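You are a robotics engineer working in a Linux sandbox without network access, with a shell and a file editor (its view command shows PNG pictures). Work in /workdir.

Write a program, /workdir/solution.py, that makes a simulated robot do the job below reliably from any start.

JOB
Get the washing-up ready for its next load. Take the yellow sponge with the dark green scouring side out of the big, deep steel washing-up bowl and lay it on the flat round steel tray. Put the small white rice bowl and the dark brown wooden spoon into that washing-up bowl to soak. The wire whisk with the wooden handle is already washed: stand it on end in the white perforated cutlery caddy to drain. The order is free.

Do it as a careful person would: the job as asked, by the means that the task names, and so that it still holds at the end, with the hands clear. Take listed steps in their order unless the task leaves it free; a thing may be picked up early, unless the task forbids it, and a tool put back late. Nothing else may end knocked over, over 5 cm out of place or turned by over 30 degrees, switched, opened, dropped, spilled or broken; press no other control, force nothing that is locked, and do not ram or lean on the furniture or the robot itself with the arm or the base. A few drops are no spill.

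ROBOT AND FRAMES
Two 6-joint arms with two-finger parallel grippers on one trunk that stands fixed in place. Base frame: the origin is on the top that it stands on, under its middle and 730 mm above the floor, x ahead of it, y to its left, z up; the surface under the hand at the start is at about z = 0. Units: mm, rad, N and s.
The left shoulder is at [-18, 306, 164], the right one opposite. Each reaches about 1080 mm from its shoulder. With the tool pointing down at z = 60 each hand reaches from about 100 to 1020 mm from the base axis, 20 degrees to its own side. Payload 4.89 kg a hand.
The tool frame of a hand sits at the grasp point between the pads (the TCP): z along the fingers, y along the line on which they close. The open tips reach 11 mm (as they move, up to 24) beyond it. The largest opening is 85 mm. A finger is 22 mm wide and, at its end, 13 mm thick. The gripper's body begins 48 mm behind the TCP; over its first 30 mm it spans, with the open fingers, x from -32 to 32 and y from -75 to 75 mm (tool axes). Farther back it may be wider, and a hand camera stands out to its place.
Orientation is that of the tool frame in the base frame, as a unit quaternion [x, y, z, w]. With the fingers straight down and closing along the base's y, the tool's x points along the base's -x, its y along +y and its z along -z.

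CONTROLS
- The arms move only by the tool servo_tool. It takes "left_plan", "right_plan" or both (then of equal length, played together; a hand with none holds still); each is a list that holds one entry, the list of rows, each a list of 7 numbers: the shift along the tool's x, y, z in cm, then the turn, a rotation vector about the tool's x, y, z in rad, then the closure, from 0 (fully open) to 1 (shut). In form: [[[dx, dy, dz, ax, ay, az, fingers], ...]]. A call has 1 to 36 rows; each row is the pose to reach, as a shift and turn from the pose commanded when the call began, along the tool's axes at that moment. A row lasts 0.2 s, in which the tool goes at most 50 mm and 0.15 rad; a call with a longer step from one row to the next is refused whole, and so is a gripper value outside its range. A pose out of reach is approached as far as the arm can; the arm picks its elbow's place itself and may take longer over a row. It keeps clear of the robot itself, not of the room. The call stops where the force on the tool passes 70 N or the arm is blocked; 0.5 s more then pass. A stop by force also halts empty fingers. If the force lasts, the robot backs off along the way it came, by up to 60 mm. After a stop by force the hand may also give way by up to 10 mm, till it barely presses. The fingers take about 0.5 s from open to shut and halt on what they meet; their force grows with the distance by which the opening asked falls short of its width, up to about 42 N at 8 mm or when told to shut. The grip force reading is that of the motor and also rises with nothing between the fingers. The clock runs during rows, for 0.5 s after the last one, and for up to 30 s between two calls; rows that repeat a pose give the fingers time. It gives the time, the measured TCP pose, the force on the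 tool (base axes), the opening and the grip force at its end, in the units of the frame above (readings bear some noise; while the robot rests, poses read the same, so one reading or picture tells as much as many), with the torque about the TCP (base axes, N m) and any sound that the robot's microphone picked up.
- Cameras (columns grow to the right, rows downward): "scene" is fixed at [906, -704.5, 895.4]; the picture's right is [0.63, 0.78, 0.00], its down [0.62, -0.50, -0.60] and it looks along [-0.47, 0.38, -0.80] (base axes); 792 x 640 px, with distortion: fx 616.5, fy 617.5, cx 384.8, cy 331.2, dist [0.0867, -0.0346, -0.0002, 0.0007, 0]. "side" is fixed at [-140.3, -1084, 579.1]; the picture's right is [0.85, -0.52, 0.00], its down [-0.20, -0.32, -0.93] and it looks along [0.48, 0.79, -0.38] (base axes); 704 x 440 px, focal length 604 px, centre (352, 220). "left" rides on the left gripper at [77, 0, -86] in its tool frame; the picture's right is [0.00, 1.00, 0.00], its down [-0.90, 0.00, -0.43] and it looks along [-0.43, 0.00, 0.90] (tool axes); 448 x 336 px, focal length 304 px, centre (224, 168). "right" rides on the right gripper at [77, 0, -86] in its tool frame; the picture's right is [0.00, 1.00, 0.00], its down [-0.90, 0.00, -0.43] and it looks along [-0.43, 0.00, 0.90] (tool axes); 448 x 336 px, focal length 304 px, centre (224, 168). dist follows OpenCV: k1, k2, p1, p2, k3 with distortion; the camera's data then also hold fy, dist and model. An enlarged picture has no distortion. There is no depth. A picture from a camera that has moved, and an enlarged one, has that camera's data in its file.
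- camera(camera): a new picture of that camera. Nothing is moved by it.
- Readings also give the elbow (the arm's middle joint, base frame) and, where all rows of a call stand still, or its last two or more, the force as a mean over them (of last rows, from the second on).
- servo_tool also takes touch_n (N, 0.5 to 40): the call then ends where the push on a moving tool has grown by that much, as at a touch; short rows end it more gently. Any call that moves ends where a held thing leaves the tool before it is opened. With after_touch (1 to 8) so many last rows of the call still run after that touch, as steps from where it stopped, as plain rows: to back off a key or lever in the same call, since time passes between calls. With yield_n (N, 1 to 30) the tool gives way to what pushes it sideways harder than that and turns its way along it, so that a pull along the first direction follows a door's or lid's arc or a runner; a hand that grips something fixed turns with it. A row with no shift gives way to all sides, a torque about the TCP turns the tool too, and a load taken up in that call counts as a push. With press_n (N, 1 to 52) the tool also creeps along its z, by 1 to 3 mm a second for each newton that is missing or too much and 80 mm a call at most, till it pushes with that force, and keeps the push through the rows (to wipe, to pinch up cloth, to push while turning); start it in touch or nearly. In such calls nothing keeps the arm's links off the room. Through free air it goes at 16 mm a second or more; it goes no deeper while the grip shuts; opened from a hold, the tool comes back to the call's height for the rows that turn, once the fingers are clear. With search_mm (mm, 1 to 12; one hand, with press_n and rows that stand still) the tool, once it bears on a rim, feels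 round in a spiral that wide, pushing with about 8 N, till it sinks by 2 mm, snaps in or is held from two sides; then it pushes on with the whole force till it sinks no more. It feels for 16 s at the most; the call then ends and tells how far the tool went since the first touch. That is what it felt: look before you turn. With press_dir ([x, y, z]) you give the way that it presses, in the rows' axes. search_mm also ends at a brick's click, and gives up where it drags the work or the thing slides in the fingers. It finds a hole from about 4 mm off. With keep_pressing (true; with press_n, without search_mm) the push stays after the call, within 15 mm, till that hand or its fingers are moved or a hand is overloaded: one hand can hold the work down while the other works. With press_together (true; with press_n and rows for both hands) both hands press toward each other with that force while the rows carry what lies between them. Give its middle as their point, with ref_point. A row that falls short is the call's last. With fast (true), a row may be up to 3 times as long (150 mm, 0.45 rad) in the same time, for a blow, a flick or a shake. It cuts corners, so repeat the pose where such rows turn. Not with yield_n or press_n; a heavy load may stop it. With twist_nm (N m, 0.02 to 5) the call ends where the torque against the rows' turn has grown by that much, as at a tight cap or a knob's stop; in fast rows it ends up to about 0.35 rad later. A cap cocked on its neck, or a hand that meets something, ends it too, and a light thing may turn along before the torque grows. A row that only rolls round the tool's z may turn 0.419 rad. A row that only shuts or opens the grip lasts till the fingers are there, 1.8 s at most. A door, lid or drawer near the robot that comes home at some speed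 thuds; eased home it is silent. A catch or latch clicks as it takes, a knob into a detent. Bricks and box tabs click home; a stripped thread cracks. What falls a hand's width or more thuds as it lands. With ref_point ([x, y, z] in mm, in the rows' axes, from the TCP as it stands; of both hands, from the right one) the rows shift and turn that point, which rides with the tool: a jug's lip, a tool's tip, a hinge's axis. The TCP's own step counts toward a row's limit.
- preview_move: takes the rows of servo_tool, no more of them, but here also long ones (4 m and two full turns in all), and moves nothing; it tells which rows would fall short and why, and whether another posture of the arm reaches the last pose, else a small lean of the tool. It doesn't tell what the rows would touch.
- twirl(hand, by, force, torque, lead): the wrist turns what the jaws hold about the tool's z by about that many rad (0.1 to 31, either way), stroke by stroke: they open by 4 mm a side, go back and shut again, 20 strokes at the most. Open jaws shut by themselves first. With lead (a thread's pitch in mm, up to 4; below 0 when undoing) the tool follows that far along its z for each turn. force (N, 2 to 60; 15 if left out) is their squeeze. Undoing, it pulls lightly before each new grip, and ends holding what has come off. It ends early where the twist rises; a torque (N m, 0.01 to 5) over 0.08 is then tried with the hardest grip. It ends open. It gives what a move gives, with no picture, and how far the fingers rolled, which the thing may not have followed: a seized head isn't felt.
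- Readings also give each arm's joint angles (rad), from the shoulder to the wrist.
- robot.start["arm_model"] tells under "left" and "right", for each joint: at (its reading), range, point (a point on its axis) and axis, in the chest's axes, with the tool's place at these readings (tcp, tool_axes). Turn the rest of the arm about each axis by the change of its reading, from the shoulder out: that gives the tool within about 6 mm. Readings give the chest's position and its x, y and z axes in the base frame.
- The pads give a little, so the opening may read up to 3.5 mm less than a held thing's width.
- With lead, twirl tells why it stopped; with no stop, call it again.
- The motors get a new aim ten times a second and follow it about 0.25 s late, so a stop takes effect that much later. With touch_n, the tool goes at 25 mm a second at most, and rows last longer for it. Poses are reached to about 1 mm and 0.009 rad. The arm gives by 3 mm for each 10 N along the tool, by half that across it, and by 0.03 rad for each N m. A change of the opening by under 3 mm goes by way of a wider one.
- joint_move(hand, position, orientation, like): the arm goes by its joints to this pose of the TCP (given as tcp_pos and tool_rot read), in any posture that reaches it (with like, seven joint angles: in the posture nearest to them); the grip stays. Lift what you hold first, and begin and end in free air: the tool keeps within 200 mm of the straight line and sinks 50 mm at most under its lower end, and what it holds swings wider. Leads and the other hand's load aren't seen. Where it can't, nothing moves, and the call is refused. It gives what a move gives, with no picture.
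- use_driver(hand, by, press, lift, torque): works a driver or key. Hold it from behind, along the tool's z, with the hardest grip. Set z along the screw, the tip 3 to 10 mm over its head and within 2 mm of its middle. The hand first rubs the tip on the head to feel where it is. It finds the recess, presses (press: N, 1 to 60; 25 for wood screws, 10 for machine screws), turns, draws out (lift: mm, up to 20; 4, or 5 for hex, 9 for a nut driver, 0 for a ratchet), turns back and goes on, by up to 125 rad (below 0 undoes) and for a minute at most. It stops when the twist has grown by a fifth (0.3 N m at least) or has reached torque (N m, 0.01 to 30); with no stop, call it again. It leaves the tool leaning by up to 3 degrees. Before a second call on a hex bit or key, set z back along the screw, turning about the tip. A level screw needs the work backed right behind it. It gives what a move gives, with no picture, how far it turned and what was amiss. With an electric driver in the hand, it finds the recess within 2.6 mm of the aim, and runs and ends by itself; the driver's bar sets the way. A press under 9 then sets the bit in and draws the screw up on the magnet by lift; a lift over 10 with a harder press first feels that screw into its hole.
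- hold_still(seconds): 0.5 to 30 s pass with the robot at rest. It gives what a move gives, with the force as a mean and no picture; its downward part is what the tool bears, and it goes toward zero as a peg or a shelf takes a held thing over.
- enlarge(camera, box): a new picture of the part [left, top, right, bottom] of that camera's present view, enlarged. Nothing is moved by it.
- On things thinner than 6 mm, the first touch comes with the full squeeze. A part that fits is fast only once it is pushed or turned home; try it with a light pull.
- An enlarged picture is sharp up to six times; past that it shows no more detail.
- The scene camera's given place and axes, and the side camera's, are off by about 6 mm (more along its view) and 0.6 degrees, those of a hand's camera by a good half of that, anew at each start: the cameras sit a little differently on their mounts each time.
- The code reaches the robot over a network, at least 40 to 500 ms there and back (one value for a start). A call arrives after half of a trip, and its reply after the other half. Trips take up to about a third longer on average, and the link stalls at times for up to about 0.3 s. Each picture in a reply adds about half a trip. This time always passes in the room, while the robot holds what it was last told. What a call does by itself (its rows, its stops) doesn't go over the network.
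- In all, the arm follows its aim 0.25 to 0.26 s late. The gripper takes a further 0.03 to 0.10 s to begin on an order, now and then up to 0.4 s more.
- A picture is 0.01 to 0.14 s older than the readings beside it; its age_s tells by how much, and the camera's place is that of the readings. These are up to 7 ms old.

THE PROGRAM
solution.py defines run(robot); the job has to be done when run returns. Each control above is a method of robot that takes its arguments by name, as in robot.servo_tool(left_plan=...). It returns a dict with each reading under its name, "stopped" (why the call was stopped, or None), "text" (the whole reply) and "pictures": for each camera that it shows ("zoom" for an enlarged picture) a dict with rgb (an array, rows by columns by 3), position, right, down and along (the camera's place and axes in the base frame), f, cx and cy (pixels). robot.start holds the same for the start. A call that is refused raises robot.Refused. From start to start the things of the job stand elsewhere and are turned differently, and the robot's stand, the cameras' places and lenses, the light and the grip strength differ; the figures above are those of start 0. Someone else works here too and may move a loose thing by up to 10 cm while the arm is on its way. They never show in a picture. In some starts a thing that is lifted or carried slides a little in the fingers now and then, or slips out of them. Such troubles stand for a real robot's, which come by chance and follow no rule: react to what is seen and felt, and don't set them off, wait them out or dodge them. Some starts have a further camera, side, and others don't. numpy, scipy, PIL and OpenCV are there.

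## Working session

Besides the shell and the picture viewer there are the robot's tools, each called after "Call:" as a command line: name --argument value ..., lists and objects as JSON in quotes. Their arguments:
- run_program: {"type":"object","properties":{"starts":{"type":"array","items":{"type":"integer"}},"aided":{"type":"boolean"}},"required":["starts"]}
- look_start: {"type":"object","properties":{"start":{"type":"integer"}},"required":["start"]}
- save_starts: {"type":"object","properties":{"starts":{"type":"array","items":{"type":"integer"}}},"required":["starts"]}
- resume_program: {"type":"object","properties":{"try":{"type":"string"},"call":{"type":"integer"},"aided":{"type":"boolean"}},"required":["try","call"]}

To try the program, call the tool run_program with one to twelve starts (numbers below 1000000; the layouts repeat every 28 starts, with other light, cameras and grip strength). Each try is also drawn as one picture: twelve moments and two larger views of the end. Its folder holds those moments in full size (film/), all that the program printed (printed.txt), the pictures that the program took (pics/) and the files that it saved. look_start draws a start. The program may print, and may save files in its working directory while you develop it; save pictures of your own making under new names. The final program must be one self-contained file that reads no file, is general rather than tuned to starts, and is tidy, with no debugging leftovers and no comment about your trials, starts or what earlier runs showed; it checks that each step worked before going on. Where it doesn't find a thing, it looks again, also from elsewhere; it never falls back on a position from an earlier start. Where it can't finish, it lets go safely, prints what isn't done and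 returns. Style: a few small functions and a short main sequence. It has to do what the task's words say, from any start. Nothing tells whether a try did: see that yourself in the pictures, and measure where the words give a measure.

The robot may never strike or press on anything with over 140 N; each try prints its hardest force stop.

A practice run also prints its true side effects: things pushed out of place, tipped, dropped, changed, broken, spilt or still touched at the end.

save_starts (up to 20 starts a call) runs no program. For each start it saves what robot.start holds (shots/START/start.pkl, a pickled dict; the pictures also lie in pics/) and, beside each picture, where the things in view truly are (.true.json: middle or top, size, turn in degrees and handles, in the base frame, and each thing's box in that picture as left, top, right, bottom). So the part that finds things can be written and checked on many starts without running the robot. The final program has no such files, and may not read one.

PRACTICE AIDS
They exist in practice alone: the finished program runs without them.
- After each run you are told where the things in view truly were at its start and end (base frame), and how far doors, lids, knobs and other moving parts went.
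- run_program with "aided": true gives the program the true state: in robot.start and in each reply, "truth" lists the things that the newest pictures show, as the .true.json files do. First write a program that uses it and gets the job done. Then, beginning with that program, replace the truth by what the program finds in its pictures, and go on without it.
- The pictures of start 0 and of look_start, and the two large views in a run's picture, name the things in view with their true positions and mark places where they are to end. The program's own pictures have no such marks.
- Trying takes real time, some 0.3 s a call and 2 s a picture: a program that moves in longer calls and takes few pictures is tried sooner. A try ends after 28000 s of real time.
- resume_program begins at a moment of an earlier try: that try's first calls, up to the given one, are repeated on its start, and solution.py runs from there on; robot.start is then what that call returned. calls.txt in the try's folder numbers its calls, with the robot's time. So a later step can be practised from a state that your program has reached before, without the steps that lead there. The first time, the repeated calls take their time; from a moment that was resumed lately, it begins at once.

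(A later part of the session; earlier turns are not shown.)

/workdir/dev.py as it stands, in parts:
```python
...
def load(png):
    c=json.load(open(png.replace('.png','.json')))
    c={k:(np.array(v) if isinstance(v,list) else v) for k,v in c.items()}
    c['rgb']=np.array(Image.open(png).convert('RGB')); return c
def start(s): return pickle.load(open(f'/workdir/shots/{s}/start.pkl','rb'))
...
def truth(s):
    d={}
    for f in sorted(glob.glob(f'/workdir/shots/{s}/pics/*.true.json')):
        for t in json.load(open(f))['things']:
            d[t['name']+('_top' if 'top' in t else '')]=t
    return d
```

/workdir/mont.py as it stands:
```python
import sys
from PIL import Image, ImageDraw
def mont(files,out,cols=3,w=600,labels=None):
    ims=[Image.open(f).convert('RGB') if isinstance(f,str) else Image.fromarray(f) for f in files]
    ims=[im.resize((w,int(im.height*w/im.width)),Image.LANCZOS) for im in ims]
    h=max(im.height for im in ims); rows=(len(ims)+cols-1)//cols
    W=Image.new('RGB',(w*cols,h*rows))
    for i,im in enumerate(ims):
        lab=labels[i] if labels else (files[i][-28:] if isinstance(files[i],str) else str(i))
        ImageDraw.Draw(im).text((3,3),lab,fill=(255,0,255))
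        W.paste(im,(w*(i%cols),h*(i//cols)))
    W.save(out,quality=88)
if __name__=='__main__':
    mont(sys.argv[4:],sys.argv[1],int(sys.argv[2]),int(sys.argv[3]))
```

View /workdir/pics/a.jpg

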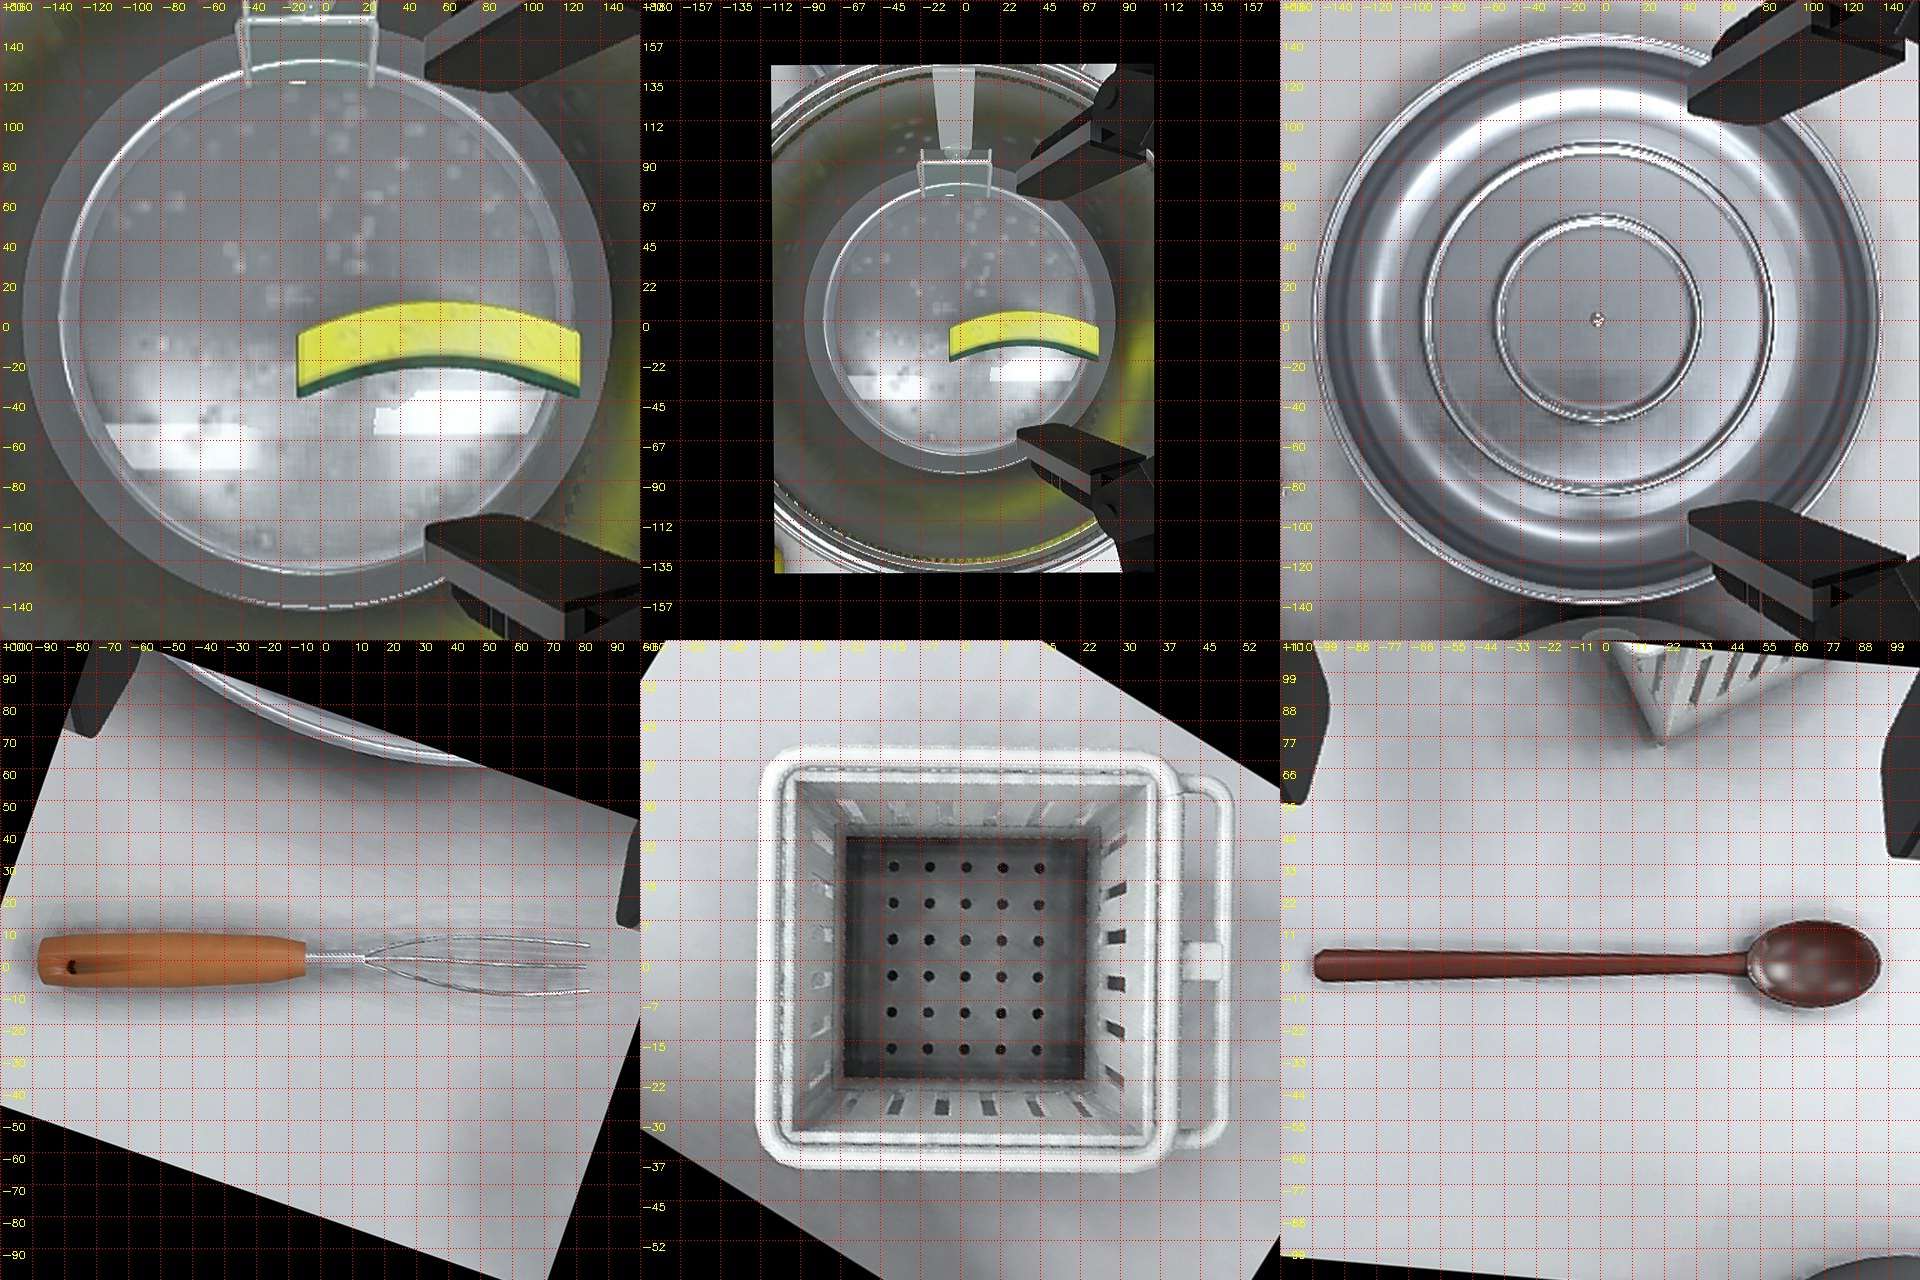

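```bash
mkdir -p /workdir/src; cd /workdir
cat > src/a_geom.py <<'E'
"""Get the washing-up ready: sponge onto the tray, spoon and rice bowl into the basin, whisk into the caddy.

The right hand does the work. It finds each thing in its pictures, chooses a grasp and a resting place that keep
the arm clear of everything else, and looks again afterwards. Units are mm, rad and N; poses are 4 x 4 matrices.
"""
from itertools import product

import cv2
import numpy as np
from scipy.spatial import cKDTree
from scipy.spatial.transform import Rotation

X, Y, Z = np.eye(3)


class Retry(Exception):
    """A step did not go as planned; the things have to be looked at again."""


# ---------------------------------------------------------------- geometry

def frame(origin, x=X, z=Z):
    """The pose at origin with this z axis and its x axis as near to x as can be."""
    z = unit(z)
    y = unit(np.cross(z, x))
    pose = np.eye(4)
    pose[:3] = np.column_stack([np.cross(y, z), y, z, origin])
    return pose


def shift(x=0.0, y=0.0, z=0.0):
    pose = np.eye(4)
    pose[:3, 3] = x, y, z
    return pose


def turn(axis, degrees):
    pose = np.eye(4)
    pose[:3, :3] = cv2.Rodrigues(axis * np.radians(degrees))[0]
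    return pose


def unit(v):
    return v / (np.linalg.norm(v, axis=-1, keepdims=True) + 1e-12)


def dot(a, b):
    return np.sum(a * b, axis=-1)


def placed(pose, points):
    """Points given in a pose's axes (or in those of many poses), in the base frame."""
    return points @ np.swapaxes(pose[..., :3, :3], -1, -2) + pose[..., None, :3, 3]


def line(a, b, step):
    return np.linspace(a, b, int(np.linalg.norm(np.subtract(b, a)) / step) + 2)


def segment_distance(points, a, b):
    along = np.clip(dot(points - a, b - a) / dot(b - a, b - a), 0, 1)
    return np.linalg.norm(points - a - along[..., None] * (b - a), axis=-1)


def lathe(profile, square=False):
    """Points on the surface that a profile of (radius, z) sweeps round the z axis."""
    rings = []
    for radius, z in np.vstack([line(a, b, 5)[:-1] for a, b in zip(profile, profile[1:])] + [profile[-1]]):
        angle = np.linspace(0, 2 * np.pi, 8 * int(radius / 5 + 1), endpoint=False)
        ring = np.column_stack([np.cos(angle), np.sin(angle)])
        if square:
            ring /= np.abs(ring).max(axis=1, keepdims=True)
        rings.append(np.column_stack([radius * ring, np.full(len(ring), z)]))
    return np.vstack(rings)


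def block(low, high):
    return np.array(list(product(*[line(a, b, 7) for a, b in zip(low, high)])))


# Vessels stand on their z = 0 and leave out their floors; the basin's step makes room for a fitting on its wall.
# The spoon and the whisk run along z from the end of the handle, with x up. The sponge is thin along its y.
SHAPES = {
    'basin': lathe([(108, 20), (108, 72), (141, 72), (152, 139), (167, 139), (167, 130), (156, 128), (131, 3)]),
    'tray': lathe([(122, 12), (142, 41), (149, 41), (135, 12)]),
    'caddy': np.vstack([lathe([(33, 3), (34, 107), (40, 107), (37, 3)], square=True),
                        block((45, -33, 103), (51, 33, 107))]),
    'bowl': lathe([(30, 0), (33, 9), (50, 24), (62, 44), (68, 61), (63, 61), (46, 27)]),
    'spoon': lathe([(5, 0), (4, 150), (14, 168), (14, 186), (4, 200)]) * (0.3, 1, 1),
    'whisk': lathe([(7, 0), (9, 45), (7, 85), (3, 86), (3, 104), (10, 140), (9, 178)]),
    'sponge': block((-58, -16, -36), (58, 16, 36)),
}
E
cat > src/b_arm.py <<'E'


# ---------------------------------------------------------------- the right arm and the room it needs

SHOULDER = np.array([60.0, -420.0, 164.0])
UPPER_ARM, FOREARM, SIDEWAYS, WRIST, HAND = 425.0, 392.0, 134.0, 100.0, 242.0
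JOINT_LOW = np.array([-2.0, -1.2, 0.35, -1.05, 0.45, -2.95])
JOINT_HIGH = np.array([2.4, 1.85, 2.78, 4.6, 2.7, 2.95])
MAST = [((0, 0, 0), (0, 0, 35), 52), ((-95, 0, 95), (55, 0, 95), 36), ((0, 0, 100), (-210, 0, 1000), 18)]


def headings(angle):
    zero = np.zeros_like(angle)
    return np.stack([np.cos(angle), np.sin(angle), zero], -1), np.stack([-np.sin(angle), np.cos(angle), zero], -1)


def joints_of(poses):
    """The six joint angles for tool poses, elbow up; NaN where a pose is out of reach."""
    x, z = poses[..., :3, 0], poses[..., :3, 2]
    wrist = poses[..., :3, 3] - HAND * z - SHOULDER
    with np.errstate(invalid='ignore'):
        pan = np.arctan2(wrist[..., 1], wrist[..., 0]) - np.arcsin(SIDEWAYS / np.hypot(wrist[..., 0], wrist[..., 1]))
        ahead, side = headings(pan)
        link = unit(np.cross(z, side))
        out, up = dot(wrist - WRIST * link, ahead), (wrist - WRIST * link)[..., 2]
        bend = np.arccos((out ** 2 + up ** 2 - UPPER_ARM ** 2 - FOREARM ** 2) / (2 * UPPER_ARM * FOREARM))
        lift = np.arctan2(out, up) - np.arctan2(FOREARM * np.sin(bend), UPPER_ARM + FOREARM * np.cos(bend))
        pitch = lift + bend - np.arctan2(-link[..., 2], dot(link, ahead))
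        roll = np.arctan2(dot(x, np.cross(link, z)), -dot(x, link))
        return np.stack([pan, lift, bend, pitch, np.arccos(dot(z, side)), roll], -1)


def skeleton(joints):
    """For rows of joint angles: the shoulder's axis, the elbow, the forearm's end, the wrist link and the tool."""
    lift, bend, pitch, swing, roll = joints.T[1:, :, None]
    ahead, side = headings(joints[:, 0])
    elbow = SHOULDER + UPPER_ARM * (np.sin(lift) * ahead + np.cos(lift) * Z)
    end = elbow + FOREARM * (np.sin(lift + bend) * ahead + np.cos(lift + bend) * Z)
    link = np.cos(lift + bend - pitch) * ahead - np.sin(lift + bend - pitch) * Z
    z = np.cos(swing) * side + np.sin(swing) * np.cross(side, link)
    x = np.sin(roll) * np.cross(link, z) - np.cos(roll) * link
    tool = np.tile(np.eye(4), (len(joints), 1, 1))
    tool[:, :3] = np.stack([x, np.cross(z, x), z, end + SIDEWAYS * side + WRIST * link + HAND * z], -1)
    return side, elbow, end, link, tool


def tip_reach(gap):
    """How far the fingertips stand beyond the TCP at this opening."""
    return np.sqrt(57 ** 2 - (gap / 2 - 5) ** 2) - 33


def hand_balls(gap):
    """Balls (x, y, z, radius) in the tool's axes that cover the hand; the first twelve are the pads."""
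    tip = tip_reach(gap)
    pads = [(x, s * (gap / 2 + 6.5), tip - back, 6.5) for s, x, back in product((-1, 1), (-5, 5), (6, 18, 30))]
    knuckles = [(0, s * (gap / 2 + 17), tip - 52, 15) for s in (-1, 1)]
    links = [(x, s * (69 - k), -43 - 9 * k, 8) for s, x, k in product((-1, 1), (-6, 6), range(6))]
    body = [(0, 0, -72, 27), (0, -18, -82, 28), (0, 18, -82, 28), (0, 0, -95, 37), (0, -48, -88, 14), (0, 48, -88, 14),
            (-42, 0, -100, 24), (81, 0, -101, 23), (55, 0, -118, 15)]
    wrist = [(0, 0, -back, 42 if back < 200 else 47) for back in range(122, 273, 25)]
    return np.array(pads + knuckles + links + body + wrist)


class Room:
    """What the arm has to keep clear of, given the poses of the things; the held thing rides with the tool."""

    def __init__(self, things, without=None):
        clouds = [placed(pose, SHAPES[name]) for name, pose in things.items() if name != without]
        self.tree = cKDTree(np.vstack(clouds + [[0, 0, -1000]]))
        self.known = cKDTree(np.vstack([placed(pose, SHAPES[name][::20])[:, :2] for name, pose in things.items()]
                                       + [SHOULDER[:2]]))

    def distance(self, points):
        return np.minimum(self.tree.query(points, distance_upper_bound=90)[0], 90)

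    def clearance(self, poses, gap, load=None):
        """The least free distance round the arm and its load (points in the tool's axes) for each tool pose."""
        poses = np.asarray(poses)
        joints = joints_of(poses.reshape(-1, 4, 4))
        reached = np.all((joints > JOINT_LOW) & (joints < JOINT_HIGH), axis=1)
        free = np.full(len(joints), -99.0)
        if reached.any():
            free[reached] = self.free_round(joints[reached], hand_balls(gap), load)
        return free.reshape(poses.shape[:-2])

    def free_round(self, joints, balls, load):
        side, elbow, end, link, tool = (part[:, None] for part in skeleton(joints))
        steps = np.linspace(0, 1, 5)[:, None]
        wrist = np.concatenate([end + (175 * steps - 20) * side, end + SIDEWAYS * side + (80 * steps - 30) * link], 1)
        points = np.concatenate([placed(tool[:, 0], balls[:, :3]), wrist], 1)
        radii = np.r_[balls[:, 3], np.full(10, 47)]
        if load is not None:
            points = np.concatenate([points, placed(tool[:, 0], load)], 1)
            radii = np.r_[radii, np.zeros(len(load))]
        body = slice(12, len(balls) + 10)
        # Away from the things of the job the table may hold anything, so the arm has to stay high there.
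        clutter = np.clip(1.3 * (self.known.query(points[:, body, :2])[0] - 90), 0, 300)
        own = [(SHOULDER * (1, 1, 0), SHOULDER, 75), (SHOULDER, SHOULDER + 145 * side, 65),
               (SHOULDER + 138 * side, elbow + 138 * side, 55)] + [(np.array(a), np.array(b), r) for a, b, r in MAST]
        forearm = elbow + steps * (end - elbow)
        margins = [self.distance(points) - radii, points[:, body, 2] - radii[body] - clutter,
                   self.distance(SHOULDER + (60 + 100 * steps) * side) - 60,
                   segment_distance(points[:, :len(balls) - 4], elbow, end) - radii[:len(balls) - 4] - 55,
                   segment_distance(forearm, *own[-1][:2]) - 100]
        margins += [segment_distance(points, a, b) - radii - radius - 10 for a, b, radius in own]
        return np.min([margin.min(axis=1) for margin in margins], axis=0)


def straight(a, b, step=40.0):
    """Poses from a (left out) to b along a line, in steps that a row may take."""
    twist = Rotation.from_matrix(a[:3, :3].T @ b[:3, :3]).as_rotvec()
    count = int(max(np.linalg.norm(b[:3, 3] - a[:3, 3]) / step, np.linalg.norm(twist) / 0.12)) + 1
    share = np.linspace(0, 1, count + 1)[1:, None]
    poses = np.tile(np.eye(4), (count, 1, 1))
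    poses[:, :3, :3] = a[:3, :3] @ Rotation.from_rotvec(share * twist).as_matrix()
    poses[:, :3, 3] = a[:3, 3] + share * (b[:3, 3] - a[:3, 3])
    return poses


def swung(a, b):
    """Poses from a (left out) to b with the joints turning evenly, in steps that a row may take."""
    ends = joints_of(np.array([a, b]))
    if np.isnan(ends).any():
        return straight(a, b)
    poses = skeleton(np.linspace(*ends, 301))[-1]
    turns = Rotation.from_matrix(np.swapaxes(poses[:-1, :3, :3], 1, 2) @ poses[1:, :3, :3]).magnitude()
    rows = np.cumsum(np.maximum(np.linalg.norm(np.diff(poses[:, :3, 3], axis=0), axis=1) / 36, turns / 0.11))
    return poses[1:][np.minimum(np.searchsorted(rows, np.linspace(0, rows[-1], int(rows[-1]) + 2)[1:]), 299)]


def route(room, start, goal, gap, load=None):
    """The lowest clear way between two poses in free air."""
    middle = frame((480, -330, 380), -X, -Z)
    ways = [[]] + [[shift(z=a) @ start, shift(z=b) @ goal]
                   for a, b in sorted(product((0, 50, 110, 200), repeat=2), key=sum)[1:]]
    ways += [[shift(z=a) @ start, middle, shift(z=b) @ goal] for a, b in product((0, 110), repeat=2)]
    needed = min(15, room.clearance([start, goal], gap, load).min() - 2)
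    for way in ways:
        stops = [start] + way + [goal]
        legs = [(straight if way and k in (0, len(way)) else swung)(a, b) for k, (a, b) in enumerate(zip(stops, stops[1:]))]
        poses = np.concatenate(legs)
        if room.clearance(poses, gap, load).min() >= max(needed, -30):
            return poses
    raise Retry('no clear way for the arm')
E
cat > src/c_plan.py <<'E'


# ---------------------------------------------------------------- where to take a thing and where to put it

FLOOR = 3.0
CARRY_HEIGHT = 170.0


def stick_grasps(pose, gap, places, pitches):
    """Pinches across a lying spoon or whisk, with the fingertips just above what it lies on."""
    for (along, place_cost), (pitch, pitch_cost), roll, spin in product(places, pitches, (0, -8, 8), (0, 180)):
        tool = shift(z=along) @ turn(Z, roll) @ turn(Y, pitch) @ frame(np.zeros(3), Z, -X) @ turn(Z, spin)
        tool = tool @ shift(z=-tip_reach(gap))
        lowest = (placed(tool, hand_balls(gap)[:12, :3])[:, 0] - 6.5).min()
        yield shift(x=1 - lowest - THICKNESS[pose]) @ tool, place_cost + pitch_cost + 0.8 * abs(roll)
E
python3 - <<'E'
import pickle,numpy as np
src=''.join(open(f'/workdir/src/{f}.py').read() for f in ('a_geom','b_arm'))
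exec(src)
for s in range(0,28,4):
    st=pickle.load(open(f'/workdir/shots/{s}/start.pkl','rb'))
    T=np.eye(4);T[:3,:3]=Rotation.from_quat(st['right_tool_rot']).as_matrix();T[:3,3]=st['right_tcp_pos']
    q=joints_of(T); print(q.round(3),st['right_joint angles'],np.abs(skeleton(q[None])[-1][0]-T).max())
print({k:len(v) for k,v in SHAPES.items()})
E
```

```text
[-0.752 -0.246  1.569  1.324  1.572 -0.752] [-0.752, -0.246, 0.0, 1.569, 1.325, 1.573, -0.752] 7.298694981727749e-11
[-0.505 -0.287  1.571  1.284  1.571 -0.505] [-0.504, -0.288, 0.0, 1.571, 1.285, 1.571, -0.504] 8.753886504564434e-11
[-0.38  -0.209  1.684  1.475  1.571 -0.38 ] [-0.38, -0.209, 0.0, 1.684, 1.475, 1.571, -0.38] 9.29389898374211e-11
[-0.298 -0.382  1.706  1.323  1.571 -0.298] [-0.298, -0.382, 0.0, 1.705, 1.323, 1.571, -0.298] 9.566747394273989e-11
[-0.361 -0.68   1.935  1.256  1.575 -0.361] [-0.361, -0.679, 0.0, 1.934, 1.255, 1.574, -0.361] 9.350742402602918e-11
[-0.441 -0.402  1.828  1.426  1.571 -0.441] [-0.44, -0.401, 0.0, 1.827, 1.426, 1.571, -0.44] 9.043787940754555e-11
[-0.528 -0.405  1.802  1.397  1.571 -0.528] [-0.529, -0.405, 0.0, 1.801, 1.398, 1.571, -0.529] 8.645884008728899e-11
{'basin': 15336, 'tray': 4024, 'caddy': 2756, 'bowl': 2384, 'spoon': 528, 'whisk': 608, 'sponge': 1296}
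```

```bash
cd /workdir; cat > src/c_plan.py <<'E'


# ---------------------------------------------------------------- how to take a thing and where to put it

FLOOR = 3.0
CARRY_HEIGHT = 170.0
HALF_THICKNESS = {'spoon': 3.0, 'whisk': 8.5}


def stick_grasps(name, places, pitches, gap):
    """Pinches across a lying spoon or whisk, with the fingertips just above what it lies on."""
    for along, pitch, roll, spin in product(places, pitches, (0, -8, 8), (0, 180)):
        tool = shift(z=along) @ turn(Z, roll) @ turn(Y, pitch) @ frame(np.zeros(3), Z, -X) @ turn(Z, spin)
        tool = tool @ shift(z=6 - tip_reach(gap))
        lowest = placed(tool, hand_balls(gap)[:12, :3])[:, 0].min() - 6.5
        yield shift(x=1 - HALF_THICKNESS[name] - lowest) @ tool, gap, places[along] + pitches[pitch] + abs(roll)


def grasps_of(name, pose):
    """Grasps as (tool pose in the thing's axes, opening, cost)."""
    if name == 'spoon':
        places = {115: 0, 95: 2, 135: 2, 75: 8, 55: 16, 35: 26}
        return stick_grasps(name, places, {0: 0, -12: 6, 12: 6, -24: 16, 24: 16, -36: 32, 36: 32}, 28)
    if name == 'whisk':
        return stick_grasps(name, {35: 0, 22: 3, 50: 3, 68: 10}, {35: 0, 45: 4, 25: 5, 15: 14, 0: 30, -15: 36}, 36)
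    if name == 'bowl':
        return ((turn(Z, angle) @ shift(61, 0, 47) @ turn(Y, lean) @ frame(np.zeros(3), Y, -Z) @ turn(Z, spin)
                 @ shift(z=-12), 36, abs(lean - 16))
                for angle, lean, spin in product(range(0, 360, 15), (16, 8, 26), (0, 180)))
    flat = abs(pose[2, 1]) > 0.7
    top, gap = (frame((0, 0, 0), X, -Y * np.sign(pose[2, 1])), 85) if flat else (frame((0, 0, 28), X, -Z), 60)
    return ((shift(x=along) @ top @ turn(Z, spin) @ turn(Y, pitch), gap, abs(along) / 2 + abs(pitch) / 2)
            for along, pitch, spin in product((0, -15, 15, -30, 30), (0, -15, 15), (0, 180)))


def resting_places(name, things):
    """Places as (pose of the thing as it is let go, cost)."""
    centre = shift(*things[DESTINATION[name]][:2, 3], FLOOR)
    for yaw in range(0, 360, 15):
        there = centre @ turn(Z, yaw)
        if name == 'spoon':
            for side, (aside, lifted, cost) in product((-1, 1), ((30, 0, 0), (15, 0, 10), (0, 0, 20), (48, 14, 25))):
                yield there @ frame((-100, side * aside, 3 + lifted), Z, X), cost
        elif name == 'bowl':
            for aside, bearing in product((32, 18), range(0, 360, 45)):
                yield there @ turn(Z, bearing) @ shift(x=aside) @ turn(Z, -bearing), 0
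        elif name == 'whisk':
            yield there @ shift(z=178) @ turn(Y, 180), 0
        elif abs(things[name][2, 1]) > 0.7:
            yield there @ shift(z=16) @ turn(X, 90 * np.sign(things[name][2, 1])), 0
        else:
            for lean, side in product((55, 45), (-1, 1)):
                yield there @ turn(X, side * lean) @ shift(y=16 * side, z=36) @ shift() , 55 - lean


def raised(tool, load=None):
    """The pose above this one at which the fingers and their load pass over everything."""
    points = hand_balls(30)[:12, :3] if load is None else np.vstack([hand_balls(30)[:12, :3], load])
    lowest = placed(tool, points)[..., 2].min(axis=-1)
    high = tool.copy()
    high[..., 2, 3] += np.maximum(CARRY_HEIGHT - lowest, 20)
    return high


def between(a, b, count):
    """For stacks of poses that differ only in place: count poses from each a to its b."""
    return np.moveaxis(np.linspace(a, b, count), 0, -3)


def load_of(name, grasp):
    return placed(np.linalg.inv(grasp), SHAPES[name][::len(SHAPES[name]) // 150 * 2 + 1])


def squeeze_cost(free):
    """What it costs to pass things this closely."""
    return np.where(free < 2, np.inf, 0.25 * np.maximum(16 - free, 0) ** 2)


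def best_place(name, grasp, gap, places, room, start):
    """The cheapest place for the thing in this grasp, as (cost, tool pose)."""
    tools = np.array([pose for pose, _ in places]) @ grasp
    load = load_of(name, grasp)
    costs = np.array([cost for _, cost in places]) + squeeze_cost(room.clearance(tools, gap, load))
    costs += 3 * np.nan_to_num(np.abs(joints_of(tools) - joints_of(start))[:, 3:].sum(axis=1))
    few = np.argsort(costs)[:16]
    away = tools[few] @ shift(z=-RETREAT[name])
    free = np.min([room.clearance(between(tools[few], raised(tools[few], load), 8), gap, load).min(axis=1),
                   room.clearance(between(away, raised(away), 5), gap).min(axis=1)], axis=0)
    costs = costs[few] + 0.5 * squeeze_cost(free)
    return costs.min(), tools[few[np.argmin(costs)]]


def choose_grasp(name, things, places):
    """The cheapest grasp from which the thing can also be put down, as (grasp, opening); None if there is none."""
    room = Room(things, without=name)
    options = []
    for grasp, gap, cost in grasps_of(name, things[name]):
        tool = things[name] @ grasp
        free = room.clearance(between(tool, raised(tool, load_of(name, grasp)), 9), gap).min()
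        options.append((cost + squeeze_cost(free), grasp, gap))
    best, choice = np.inf, None
    for cost, grasp, gap in sorted(options, key=lambda option: option[0])[:60]:
        if cost >= (best - 8 if choice else best):
            break
        total = cost + best_place(name, grasp, gap, places, room, things[name] @ grasp)[0]
        if total < best:
            best, choice = total, (grasp, gap)
    return choice


DESTINATION = {'sponge': 'tray', 'spoon': 'basin', 'bowl': 'basin', 'whisk': 'caddy'}
RETREAT = {'sponge': 50, 'spoon': 0, 'bowl': 0, 'whisk': 45}
E
cat > plantest.py <<'E'
import sys,time,numpy as np
from dev import truth
exec(''.join(open(f'/workdir/src/{f}.py').read() for f in ('a_geom','b_arm','c_plan')))
def things_of(d):
    t={}
    def c(n): return np.array(d[n].get('centre',d[n].get('top')),float)
    t['basin']=shift(*(c('steel washing bowl_top')[:2]+[0,20]))
    t['tray']=shift(*c('round steel tray_top')[:2])
    if 'cutlery caddy_top' in d: t['caddy']=shift(*c('cutlery caddy_top')[:2])@turn(Z,d['cutlery caddy_top']['yaw'])
    else: t['caddy']=shift(*c('cutlery caddy')[:2])@turn(Z,d['cutlery caddy']['yaw'])@shift(-5)
    t['bowl']=shift(*c('rice bowl')[:2])
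    for k,n,L,z in (('spoon','wooden eating spoon',200,3),('whisk','wire egg whisk',178,8.5)):
        a=np.radians(d[n]['yaw']);u=np.array([np.cos(a),np.sin(a),0])
        t[k]=frame(np.r_[c(n)[:2],z]-u*L/2,Z,u)
    t['sponge']=shift(*c('scouring sponge')[:2],40)
    return t
def desc(T):
    z=T[:3,2]; return f"p={T[:3,3].round().astype(int)} tilt={np.degrees(np.arccos(-z[2])):.0f}"
def test(t,verbose=True):
    out=[]
    for name in ('sponge','spoon','bowl','whisk'):
        t0=time.time(); places=list(resting_places(name,t)); ch=choose_grasp(name,t,places)
        if not ch: out.append(name+' NONE'); continue
        g,gap=ch; room=Room(t,name); tool=t[name]@g; load=load_of(name,g)
        c,pl=best_place(name,g,gap,places,room,tool)
        f=room.clearance(between(tool,raised(tool,load),9),gap).min()
        try: r=len(route(room,raised(tool,load),raised(pl,load),gap,load))
        except Retry: r='NOROUTE'
        out.append(f"{name} t{np.degrees(np.arccos(-tool[2,2])):.0f} f{f:.0f} | t{np.degrees(np.arccos(-pl[2,2])):.0f} f{room.clearance(pl,gap,load):.0f} r{r} {time.time()-t0:.0f}s")
        t[name]=pl@np.linalg.inv(g)
        if name=='sponge': t[name]=shift(*t['tray'][:2,3],19)@turn(X,90)
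    return out
if __name__=='__main__':
    for s in range(28):
        print(s,' ; '.join(test(things_of(truth(s)))),flush=True)
E
python3 plantest.py
```

```text
0 sponge t0 f27 | t45 f15 r14 2s ; spoon t14 f27 | t14 f14 r10 14s ; bowl t8 f30 | t8 f13 r20 12s ; whisk t35 f5 | t55 f23 r25 1s
1 sponge t0 f27 | t45 f15 r14 2s ; spoon t0 f30 | t0 f14 r14 13s ; bowl t8 f30 | t8 f13 r24 20s ; whisk t35 f27 | t55 f20 r15 1s
2 sponge t0 f27 | t45 f15 r14 2s ; spoon t0 f30 | t0 f13 r11 26s ; bowl t8 f24 | t8 f13 r16 13s ; whisk t36 f21 | t55 f20 r18 1s
3 sponge t0 f27 | t45 f15 r13 1s ; spoon t8 f30 | t8 f14 r11 21s ; bowl t8 f30 | t8 f13 r18 11s ; whisk t35 f30 | t55 f23 r15 1s
4 sponge t0 f27 | t45 f15 r13 1s ; spoon t14 f9 | t14 f14 r12 3s ; bowl t8 f22 | t8 f13 r18 11s ; whisk t35 f29 | t55 f24 r28 1s
5 sponge t0 f27 | t45 f15 r14 2s ; spoon t0 f30 | t0 f14 r14 29s ; bowl t8 f30 | t8 f13 r21 22s ; whisk t36 f7 | t55 f24 r16 1s
6 sponge t0 f27 | t45 f15 r14 2s ; spoon t0 f28 | t0 f13 r12 23s ; bowl t8 f30 | t8 f13 r17 18s ; whisk t36 f14 | t55 f24 r29 1s
7 sponge t0 f27 | t45 f15 r14 2s ; spoon t0 f30 | t0 f14 r10 26s ; bowl t8 f30 | t8 f13 r31 26s ; whisk t8 f11 | t90 f9 r26 2s
8 sponge t0 f27 | t45 f15 r10 1s ; spoon t0 f21 | t0 f13 r12 24s ; bowl t8 f19 | t8 f13 r15 19s ; whisk t36 f20 | t55 f24 r25 1s
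9 sponge t0 f27 | t45 f15 r14 2s ; spoon t0 f19 | t0 f14 r12 31s ; bowl t8 f30 | t8 f13 r15 16s ; whisk t35 f30 | t55 f21 r19 1s
10 sponge t0 f27 | t45 f15 r14 2s ; spoon t0 f30 | t0 f13 r11 27s ; bowl t8 f30 | t8 f13 r15 16s ; whisk t35 f14 | t55 f18 r23 1s
11 sponge t0 f27 | t45 f15 r14 2s ; spoon t0 f15 | t0 f13 r11 18s ; bowl t8 f30 | t8 f13 r17 13s ; whisk t35 f22 | t55 f21 r27 1s
12 sponge t0 f27 | t45 f15 r14 2s ; spoon t0 f30 | t0 f13 r11 26s ; bowl t8 f29 | t8 f13 r20 14s ; whisk t35 f23 | t55 f23 r26 1s
13 sponge t0 f27 | t45 f15 r14 2s ; spoon NONE ; bowl t8 f30 | t8 f13 r15 24s ; whisk t25 f30 | t65 f24 r28 1s
Still running in the background as job /tmp/bash_jobs.1000/8be285dd423f (pid 1276).
```

```bash
sleep 420; cat /tmp/bash_jobs.1000/8be285dd423f/stdout | tail -n +15
```

```text
14 sponge t0 f27 | t45 f15 r13 1s ; spoon t8 f30 | t8 f14 r10 31s ; bowl t8 f30 | t8 f13 r18 18s ; whisk t35 f28 | t55 f23 r31 1s
15 sponge t0 f27 | t45 f15 r14 2s ; spoon t0 f14 | t0 f14 r13 19s ; bowl t8 f30 | t8 f13 r19 24s ; whisk t36 f14 | t55 f23 r24 1s
16 sponge t0 f27 | t45 f15 r14 2s ; spoon t0 f15 | t0 f13 r11 17s ; bowl t8 f30 | t8 f13 r16 24s ; whisk t36 f14 | t55 f24 r23 1s
17 sponge t0 f27 | t45 f15 r14 2s ; spoon t14 f7 | t14 f6 r15 5s ; bowl t8 f30 | t8 f13 r15 13s ; whisk t25 f12 | t65 f16 r29 1s
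18 sponge t0 f27 | t45 f15 r14 2s ; spoon t8 f24 | t8 f14 r12 9s ; bowl t8 f30 | t8 f13 r20 12s ; whisk t35 f28 | t55 f21 r19 1s
19 sponge t0 f27 | t45 f15 r14 2s ; spoon t0 f17 | t0 f13 r14 25s ; bowl t8 f30 | t8 f13 r23 26s ; whisk t35 f29 | t55 f24 r28 1s
20 sponge t0 f27 | t45 f15 r14 2s ; spoon t0 f30 | t0 f14 r14 22s ; bowl t8 f29 | t8 f13 r17 16s ; whisk t35 f26 | t55 f24 r23 1s
21 sponge t0 f27 | t45 f15 r15 2s ; spoon t0 f23 | t0 f13 r9 23s ; bowl t8 f30 | t8 f13 r14 19s ; whisk t35 f30 | t55 f21 r21 1s
22 sponge t0 f27 | t45 f15 r14 2s ; spoon t8 f14 | t8 f14 r11 11s ; bowl t8 f30 | t8 f13 r20 11s ; whisk t35 f26 | t55 f23 r28 1s
23 sponge t0 f27 | t45 f15 r14 2s ; spoon t0 f30 | t0 f13 r12 23s ; bowl t8 f30 | t8 f13 r19 13s ; whisk t35 f13 | t55 f15 r15 1s
24 sponge t0 f27 | t45 f15 r14 2s ; spoon t0 f9 | t0 f14 r12 28s ; bowl t8 f30 | t8 f13 r19 12s ; whisk t36 f22 | t55 f24 r16 1s
25 sponge t0 f27 | t45 f15 r15 2s ; spoon t0 f25 | t0 f13 r10 27s ; bowl t8 f30 | t8 f13 r18 14s ; whisk t17 f18 | t75 f19 r23 1s
```

```bash
cd /workdir; cat > src/e_hand.py <<'E'


# ---------------------------------------------------------------- moving the hand

class Hand:
    """One arm, with its latest readings."""

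    def __init__(self, robot, side):
        self.robot, self.side, self.state, self.opening = robot, side, robot.start, 85.0

    def read(self, name):
        return self.state[f'{self.side}_{name}']

    @property
    def pose(self):
        pose = shift(*self.read('tcp_pos'))
        pose[:3, :3] = Rotation.from_quat(self.read('tool_rot')).as_matrix()
        return pose

    def play(self, steps, **stops):
        """One call: poses in the tool's own axes. Returns why it stopped early, or None."""
        steps = np.asarray(steps)
        rows = np.column_stack([steps[:, :3, 3] / 10, Rotation.from_matrix(steps[:, :3, :3]).as_rotvec(),
                                np.full(len(steps), 1 - self.opening / 85)])
        self.state = self.robot.servo_tool(**{f'{self.side}_plan': [rows.tolist()]}, **stops)
        return self.state['stopped']

    def follow(self, poses):
        """Go through the poses in free air."""
        for part in np.array_split(poses, len(poses) // 24 + 1):
            stopped = self.play(np.linalg.inv(self.pose) @ np.concatenate([part, part[-1:]]))
            if stopped or np.linalg.norm(self.pose[:3, 3] - part[-1, :3, 3]) > 12:
                raise Retry(f'the arm did not arrive ({stopped})')

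    def go(self, goal, step=30.0):
        self.follow(straight(self.pose, goal, step))

    def feel(self, goal, force, step=5.0):
        """Go gently toward the goal. Returns whether something was touched on the way."""
        poses = straight(self.pose, goal, step)
        for part in np.array_split(poses, len(poses) // 36 + 1):
            if self.play(np.linalg.inv(self.pose) @ part, touch_n=force):
                return True
        return False

    def nudge(self, move):
        """A small shift (base axes) from the pose last commanded."""
        self.play([shift(*self.pose[:3, :3].T @ move)] * 2)

    def set_opening(self, opening):
        self.opening = opening
        self.play([np.eye(4)] * 3)
E
cat > src/shim_phys.py <<'E'

def truth_things(tr):
    d={t['name']+('_top' if 'top' in t else ''):t for t in tr}; t={}
    def c(n): return np.array(d[n].get('centre',d[n].get('top')),float)
    if 'steel washing bowl_top' in d: t['basin']=shift(*(c('steel washing bowl_top')[:2]+[0,20]))
    if 'round steel tray_top' in d: t['tray']=shift(*c('round steel tray_top')[:2])
    if 'cutlery caddy_top' in d: t['caddy']=shift(*c('cutlery caddy_top')[:2])@turn(Z,d['cutlery caddy_top']['yaw'])
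    if 'rice bowl' in d: t['bowl']=shift(*c('rice bowl')[:2],c('rice bowl')[2]-31)
    for k,n,L,z in (('spoon','wooden eating spoon',200,3),('whisk','wire egg whisk',178,8.5)):
        if n in d:
            a=np.radians(d[n]['yaw']);u=np.array([np.cos(a),np.sin(a),0])
            t[k]=frame(np.r_[c(n)[:2],z+max(0,c(n)[2]-z-1)]-u*L/2,Z,u)
    if 'scouring sponge' in d: t['sponge']=shift(*c('scouring sponge')[:2],40)
    return t,d
NAMES={'sponge':'scouring sponge','spoon':'wooden eating spoon','bowl':'rice bowl','whisk':'wire egg whisk'}
def run(robot):
    play=Hand.play
    def logged(self,steps,**k):
        r=play(self,steps,**k); print('  ',self.state['time'],len(steps),k,self.read('tcp_pos'),'F',self.read('contact_force'),'gap',self.read('finger_gap'),self.read('gripper_force'),r,[l for l in self.state['text'].split('\n') if 'sound' in l or 'heard' in l]); return r
    Hand.play=logged
    left,hand=Hand(robot,'left'),Hand(robot,'right')
    left.go(frame((420,330,450),-X,-Z),40)
    things,_=truth_things(robot.start['truth'])
    def look(name,cams=('right',)):
        for cam in cams:
            tr=robot.camera(camera=cam)['truth']
            t,d=truth_things(tr); print('TRUTH',cam,{k:v for k,v in d.get(NAMES[name],{}).items() if k!='box'})
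        return t
    for name in ('sponge','spoon','bowl','whisk'):
        print('=====',name)
        places=list(resting_places(name,things)); grasp,gap=choose_grasp(name,things,places)
        room=Room(things,name); tool=things[name]@grasp; load=load_of(name,grasp)
        hand.opening=gap
        hand.follow(route(Room(things),hand.pose,raised(tool),gap))
        hand.go(shift(z=60)@tool); look(name)
        if name in HALF_THICKNESS:
            hand.feel(shift(z=6)@tool,4); hand.feel(shift(z=-6)@tool,3,1.2)
            hand.nudge(Z*(1.0+0.3*max(0,hand.read('contact_force')[2])))
        else: hand.feel(tool,4)
        print('planned',tool[:3,3])
        hand.set_opening(12 if name=='sponge' else 0)
        hand.go(raised(tool,load),20); look(name)
        _,place=best_place(name,grasp,gap,places,room,tool)
        hand.follow(route(room,hand.pose,raised(place,load),gap,load)); look(name)
        hand.go(shift(z=25)@place,20)
        hand.feel(shift(z=-6)@place,2.5,2); print('planned',place[:3,3]); look(name,('right','scene'))
        hand.set_opening(min(gap,hand.read('finger_gap')+20))
        away=hand.pose@shift(z=-RETREAT[name])
        hand.go(away,10); hand.go(raised(away),20); look(name,('right','scene'))
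        things[name]=place@np.linalg.inv(grasp)
    robot.hold_still(seconds=2); look(name,('right','scene'))
E
cat > build.py <<'E'
import sys
parts=sys.argv[1:]
open('/workdir/solution.py','w').write(''.join(open(f'/workdir/src/{p}.py').read() for p in parts))
E
python3 build.py a_geom b_arm c_plan e_hand shim_phys
```

```text
(no output)
```

Call:
run_program --starts '[0]' --aided true

```text
start 0: the program crashed; ended at 66 s after 27 calls; force stops 0; side effects: none; picture: runs/005_start0/film.png
truly, at the start (base frame, mm): scouring sponge middle [645.0, -521.0, 41.0]; round steel tray top [585.0, -200.0, 3.0], turned -90.0 degrees; rice bowl middle [65.0, -146.0, 31.0], turned -167.0 degrees; steel washing bowl top [595.0, -527.0, 3.0], turned -90.0 degrees; wooden eating spoon middle [255.0, -431.0, 4.0], turned 45.0 degrees; wire egg whisk middle [388.0, -246.0, 9.0], turned -90.0 degrees; cutlery caddy top [302.0, -214.0, 2.0], turned 67.0 degrees; lid middle [595.0, 255.0, 282.0], turned 90.0 degrees; measuring jug middle [500.0, 120.0, 73.0], turned 60.0 degrees; plastic cup middle [400.0, -750.0, 56.0], turned -90.0 degrees; steel washing bowl middle [595.0, -507.0, 69.0], turned -90.0 degrees; olive oil bottle middle [595.0, 255.0, 144.0], turned 90.0 degrees
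truly, at the end (base frame, mm): scouring sponge middle [570.0, -176.0, 40.0]; round steel tray top [585.0, -200.0, 3.0], turned -90.0 degrees; rice bowl middle [65.0, -146.0, 31.0], turned -167.0 degrees; steel washing bowl top [595.0, -527.0, 3.0], turned -90.0 degrees; wooden eating spoon middle [253.0, -429.0, 4.0], turned 45.0 degrees; wire egg whisk middle [388.0, -246.0, 9.0], turned -90.0 degrees; cutlery caddy top [302.0, -214.0, 2.0], turned 67.0 degrees; cutlery caddy middle [304.0, -210.0, 54.0], turned 66.0 degrees; lid middle [595.0, 255.0, 282.0], turned 90.0 degrees; spray bottle trigger middle [198.0, 442.0, 225.0], turned to -0.0 degrees (shut 0.0, open 20.0); steel washing bowl middle [595.0, -507.0, 69.0], turned -90.0 degrees; plastic cup middle [400.0, -750.0, 56.0], turned -90.0 degrees; olive oil bottle middle [595.0, 255.0, 144.0], turned 90.0 degrees; round steel tray middle [585.0, -200.0, 20.0], turned -90.0 degrees; spray bottle middle [230.0, 460.0, 135.0], turned 30.0 degrees; kitchen scale middle [460.0, 380.0, 9.0], turned 90.0 degrees
truly, parts that move: spray bottle trigger turns from 0 (shut) to 20 (open) degrees: -0 at the start, -0 to -0 on the way, -0 at the end
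.0, -198.0, 28.0], [614.0, -139.0, 58.0], [515.0, -195.0, 58.0], [549.0, -253.0, 28.0]], 'top_z': 76.0}
   31.7 3 {} [568.7, -170.2, 53.2] F [0.3, -1.1, 0.0] gap 34.5 0.2 None []
   33.7 6 {} [551.8, -141.1, 89.5] F [0.3, 0.1, -0.4] gap 34.5 0.0 None []
   35.9 7 {} [549.7, -139.0, 197.1] F [0.1, -0.4, 1.0] gap 34.5 0.0 None []
TRUTH right {'name': 'scouring sponge', 'centre': [570.0, -176.0, 40.0], 'corners': [[629.0, -162.0, 19.0], [616.0, -141.0, 20.0], [518.0, -202.0, 61.0], [532.0, -223.0, 33.0]], 'top_z': 76.0}
TRUTH scene {'name': 'scouring sponge', 'centre': [570.0, -176.0, 40.0], 'corners': [[629.0, -162.0, 19.0], [616.0, -141.0, 20.0], [518.0, -202.0, 61.0], [532.0, -223.0, 33.0]], 'top_z': 76.0}
===== spoon
   54.2 14 {} [268.6, -419.9, 192.2] F [-0.2, 0.5, 0.6] gap 28.3 0.1 None []
   56.0 5 {} [269.5, -419.0, 87.4] F [0.0, 0.4, -1.4] gap 28.3 0.0 None []
TRUTH right {'name': 'wooden eating spoon', 'centre': [255.0, -431.0, 4.0], 'size': [200.0, 29.0, 7.0], 'yaw': 45.0, 'tilt': 0, 'foot_top_z': [0.0, 7.0]}
   59.5 11 {'touch_n': 4} [270.7, -419.2, 32.9] F [0.5, -0.3, 0.1] gap 28.3 0.1 None []
   61.7 10 {'touch_n': 3} [271.1, -419.3, 28.2] F [-0.6, -0.9, -0.1] gap 28.3 0.0 stopped in row 7 (right hand): the force on the tool changed by as much as was asked; the commanded pose now lies on the row's line, as far along as the tool got []
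   62.9 2 {} [271.1, -419.6, 29.3] F [-0.4, -0.9, -0.4] gap 28.3 0.0 None []
planned [ 269.81161626 -419.51608098   28.12522035]
   64.6 3 {} [271.5, -419.6, 30.2] F [-0.3, 0.2, 3.3] gap 0.3 31.9 None []
   65.8 10 {} [270.3, -420.1, 43.1] F [-0.1, 0.6, -0.3] gap 0.3 34.0 stopped in row 3 (right hand): the held thing left the tool; the commanded pose is now the measured one []
Traceback (most recent call last):
  File "solution.py", line 442, in run
    hand.go(raised(tool,load),20); look(name)
    ~~~~~~~^^^^^^^^^^^^^^^^^^^^^^
  File "solution.py", line 384, in go
    self.follow(straight(self.pose, goal, step))
    ~~~~~~~~~~~^^^^^^^^^^^^^^^^^^^^^^^^^^^^^^^^^
  File "solution.py", line 381, in follow
    raise Retry(f'the arm did not arrive ({stopped})')
<run_path>.Retry: the arm did not arrive (stopped in row 3 (right hand): the held thing left the tool; the commanded pose is now the measured one)
```

```bash
cd /workdir; head -22 runs/005_start0/printed.txt | cut -c1-260; ls runs/005_start0/pics/*png | tail -8; P=runs/005_start0/pics; python3 mont.py pics/a.jpg 4 448 $(ls $P/*png | tail -8)
```

```text
   3.0 11 {} [420.6, 329.1, 446.5] F [-0.5, -0.2, 0.9] gap 84.9 0.1 None []
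===== sponge
   7.0 11 {} [645.4, -519.5, 186.0] F [-0.5, 0.5, -0.8] gap 60.0 0.0 None []
   8.5 3 {} [643.8, -521.7, 130.6] F [-1.1, -0.3, -0.9] gap 60.0 0.0 None []
TRUTH right {'name': 'scouring sponge', 'centre': [645.0, -521.0, 41.0], 'corners': [[702.0, -541.0, 48.0], [703.0, -516.0, 20.0], [587.0, -516.0, 61.0], [587.0, -541.0, 33.0]], 'top_z': 77.0}
   12.3 13 {'touch_n': 4} [646.6, -520.5, 67.6] F [0.0, -0.5, 0.9] gap 60.0 0.1 None []
planned [ 645. -521.   68.]
   14.2 3 {} [646.6, -520.3, 68.0] F [-0.2, 1.8, 1.6] gap 14.5 11.6 None []
   17.0 10 {} [643.7, -522.7, 232.9] F [0.1, 0.8, -0.1] gap 14.5 11.5 None []
TRUTH right {'name': 'scouring sponge', 'centre': [642.0, -528.0, 204.0], 'corners': [[699.0, -549.0, 225.0], [700.0, -524.0, 224.0], [584.0, -522.0, 183.0], [584.0, -547.0, 225.0]], 'top_z': 241.0}
   21.9 15 {} [568.2, -171.3, 226.6] F [-0.1, -0.5, -0.7] gap 14.5 11.2 None []
TRUTH right {'name': 'scouring sponge', 'centre': [579.0, -193.0, 210.0], 'corners': [[647.0, -198.0, 197.0], [614.0, -140.0, 230.0], [514.0, -197.0, 230.0], [548.0, -253.0, 197.0]], 'top_z': 247.0}
   25.0 9 {} [568.8, -169.1, 84.3] F [0.8, 0.9, 0.0] gap 14.5 11.2 None []
   29.0 16 {'touch_n': 2.5} [568.7, -170.4, 54.2] F [0.8, 0.2, 2.0] gap 14.5 11.1 None []
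planned [ 568.02943725 -170.60612309   59.56854249]
TRUTH right {'name': 'scouring sponge', 'centre': [579.0, -192.0, 39.0], 'corners': [[648.0, -198.0, 28.0], [614.0, -139.0, 58.0], [515.0, -195.0, 58.0], [549.0, -253.0, 28.0]], 'top_z': 76.0}
TRUTH scene {'name': 'scouring sponge', 'centre': [579.0, -192.0, 39.0], 'corners': [[648.0, -198.0, 28.0], [614.0, -139.0, 58.0], [515.0, -195.0, 58.0], [549.0, -253.0, 28.0]], 'top_z': 76.0}
   31.7 3 {} [568.7, -170.2, 53.2] F [0.3, -1.1, 0.0] gap 34.5 0.2 None []
   33.7 6 {} [551.8, -141.1, 89.5] F [0.3, 0.1, -0.4] gap 34.5 0.0 None []
   35.9 7 {} [549.7, -139.0, 197.1] F [0.1, -0.4, 1.0] gap 34.5 0.0 None []
TRUTH right {'name': 'scouring sponge', 'centre': [570.0, -176.0, 40.0], 'corners': [[629.0, -162.0, 19.0], [616.0, -141.0, 20.0], [518.0, -202.0, 61.0], [532.0, -223.0, 33.0]], 'top_z': 76.0}
TRUTH scene {'name': 'scouring sponge', 'centre': [570.0, -176.0, 40.0], 'corners': [[629.0, -162.0, 19.0], [616.0, -141.0, 20.0], [518.0, -202.0, 61.0], [532.0, -223.0, 33.0]], 'top_z': 76.0}
runs/005_start0/pics/005_right.png
runs/005_start0/pics/010_right.png
runs/005_start0/pics/013_right.png
runs/005_start0/pics/017_right.png
runs/005_start0/pics/018_scene.png
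runs/005_start0/pics/023_right.png
runs/005_start0/pics/024_scene.png
runs/005_start0/pics/028_right.png
```

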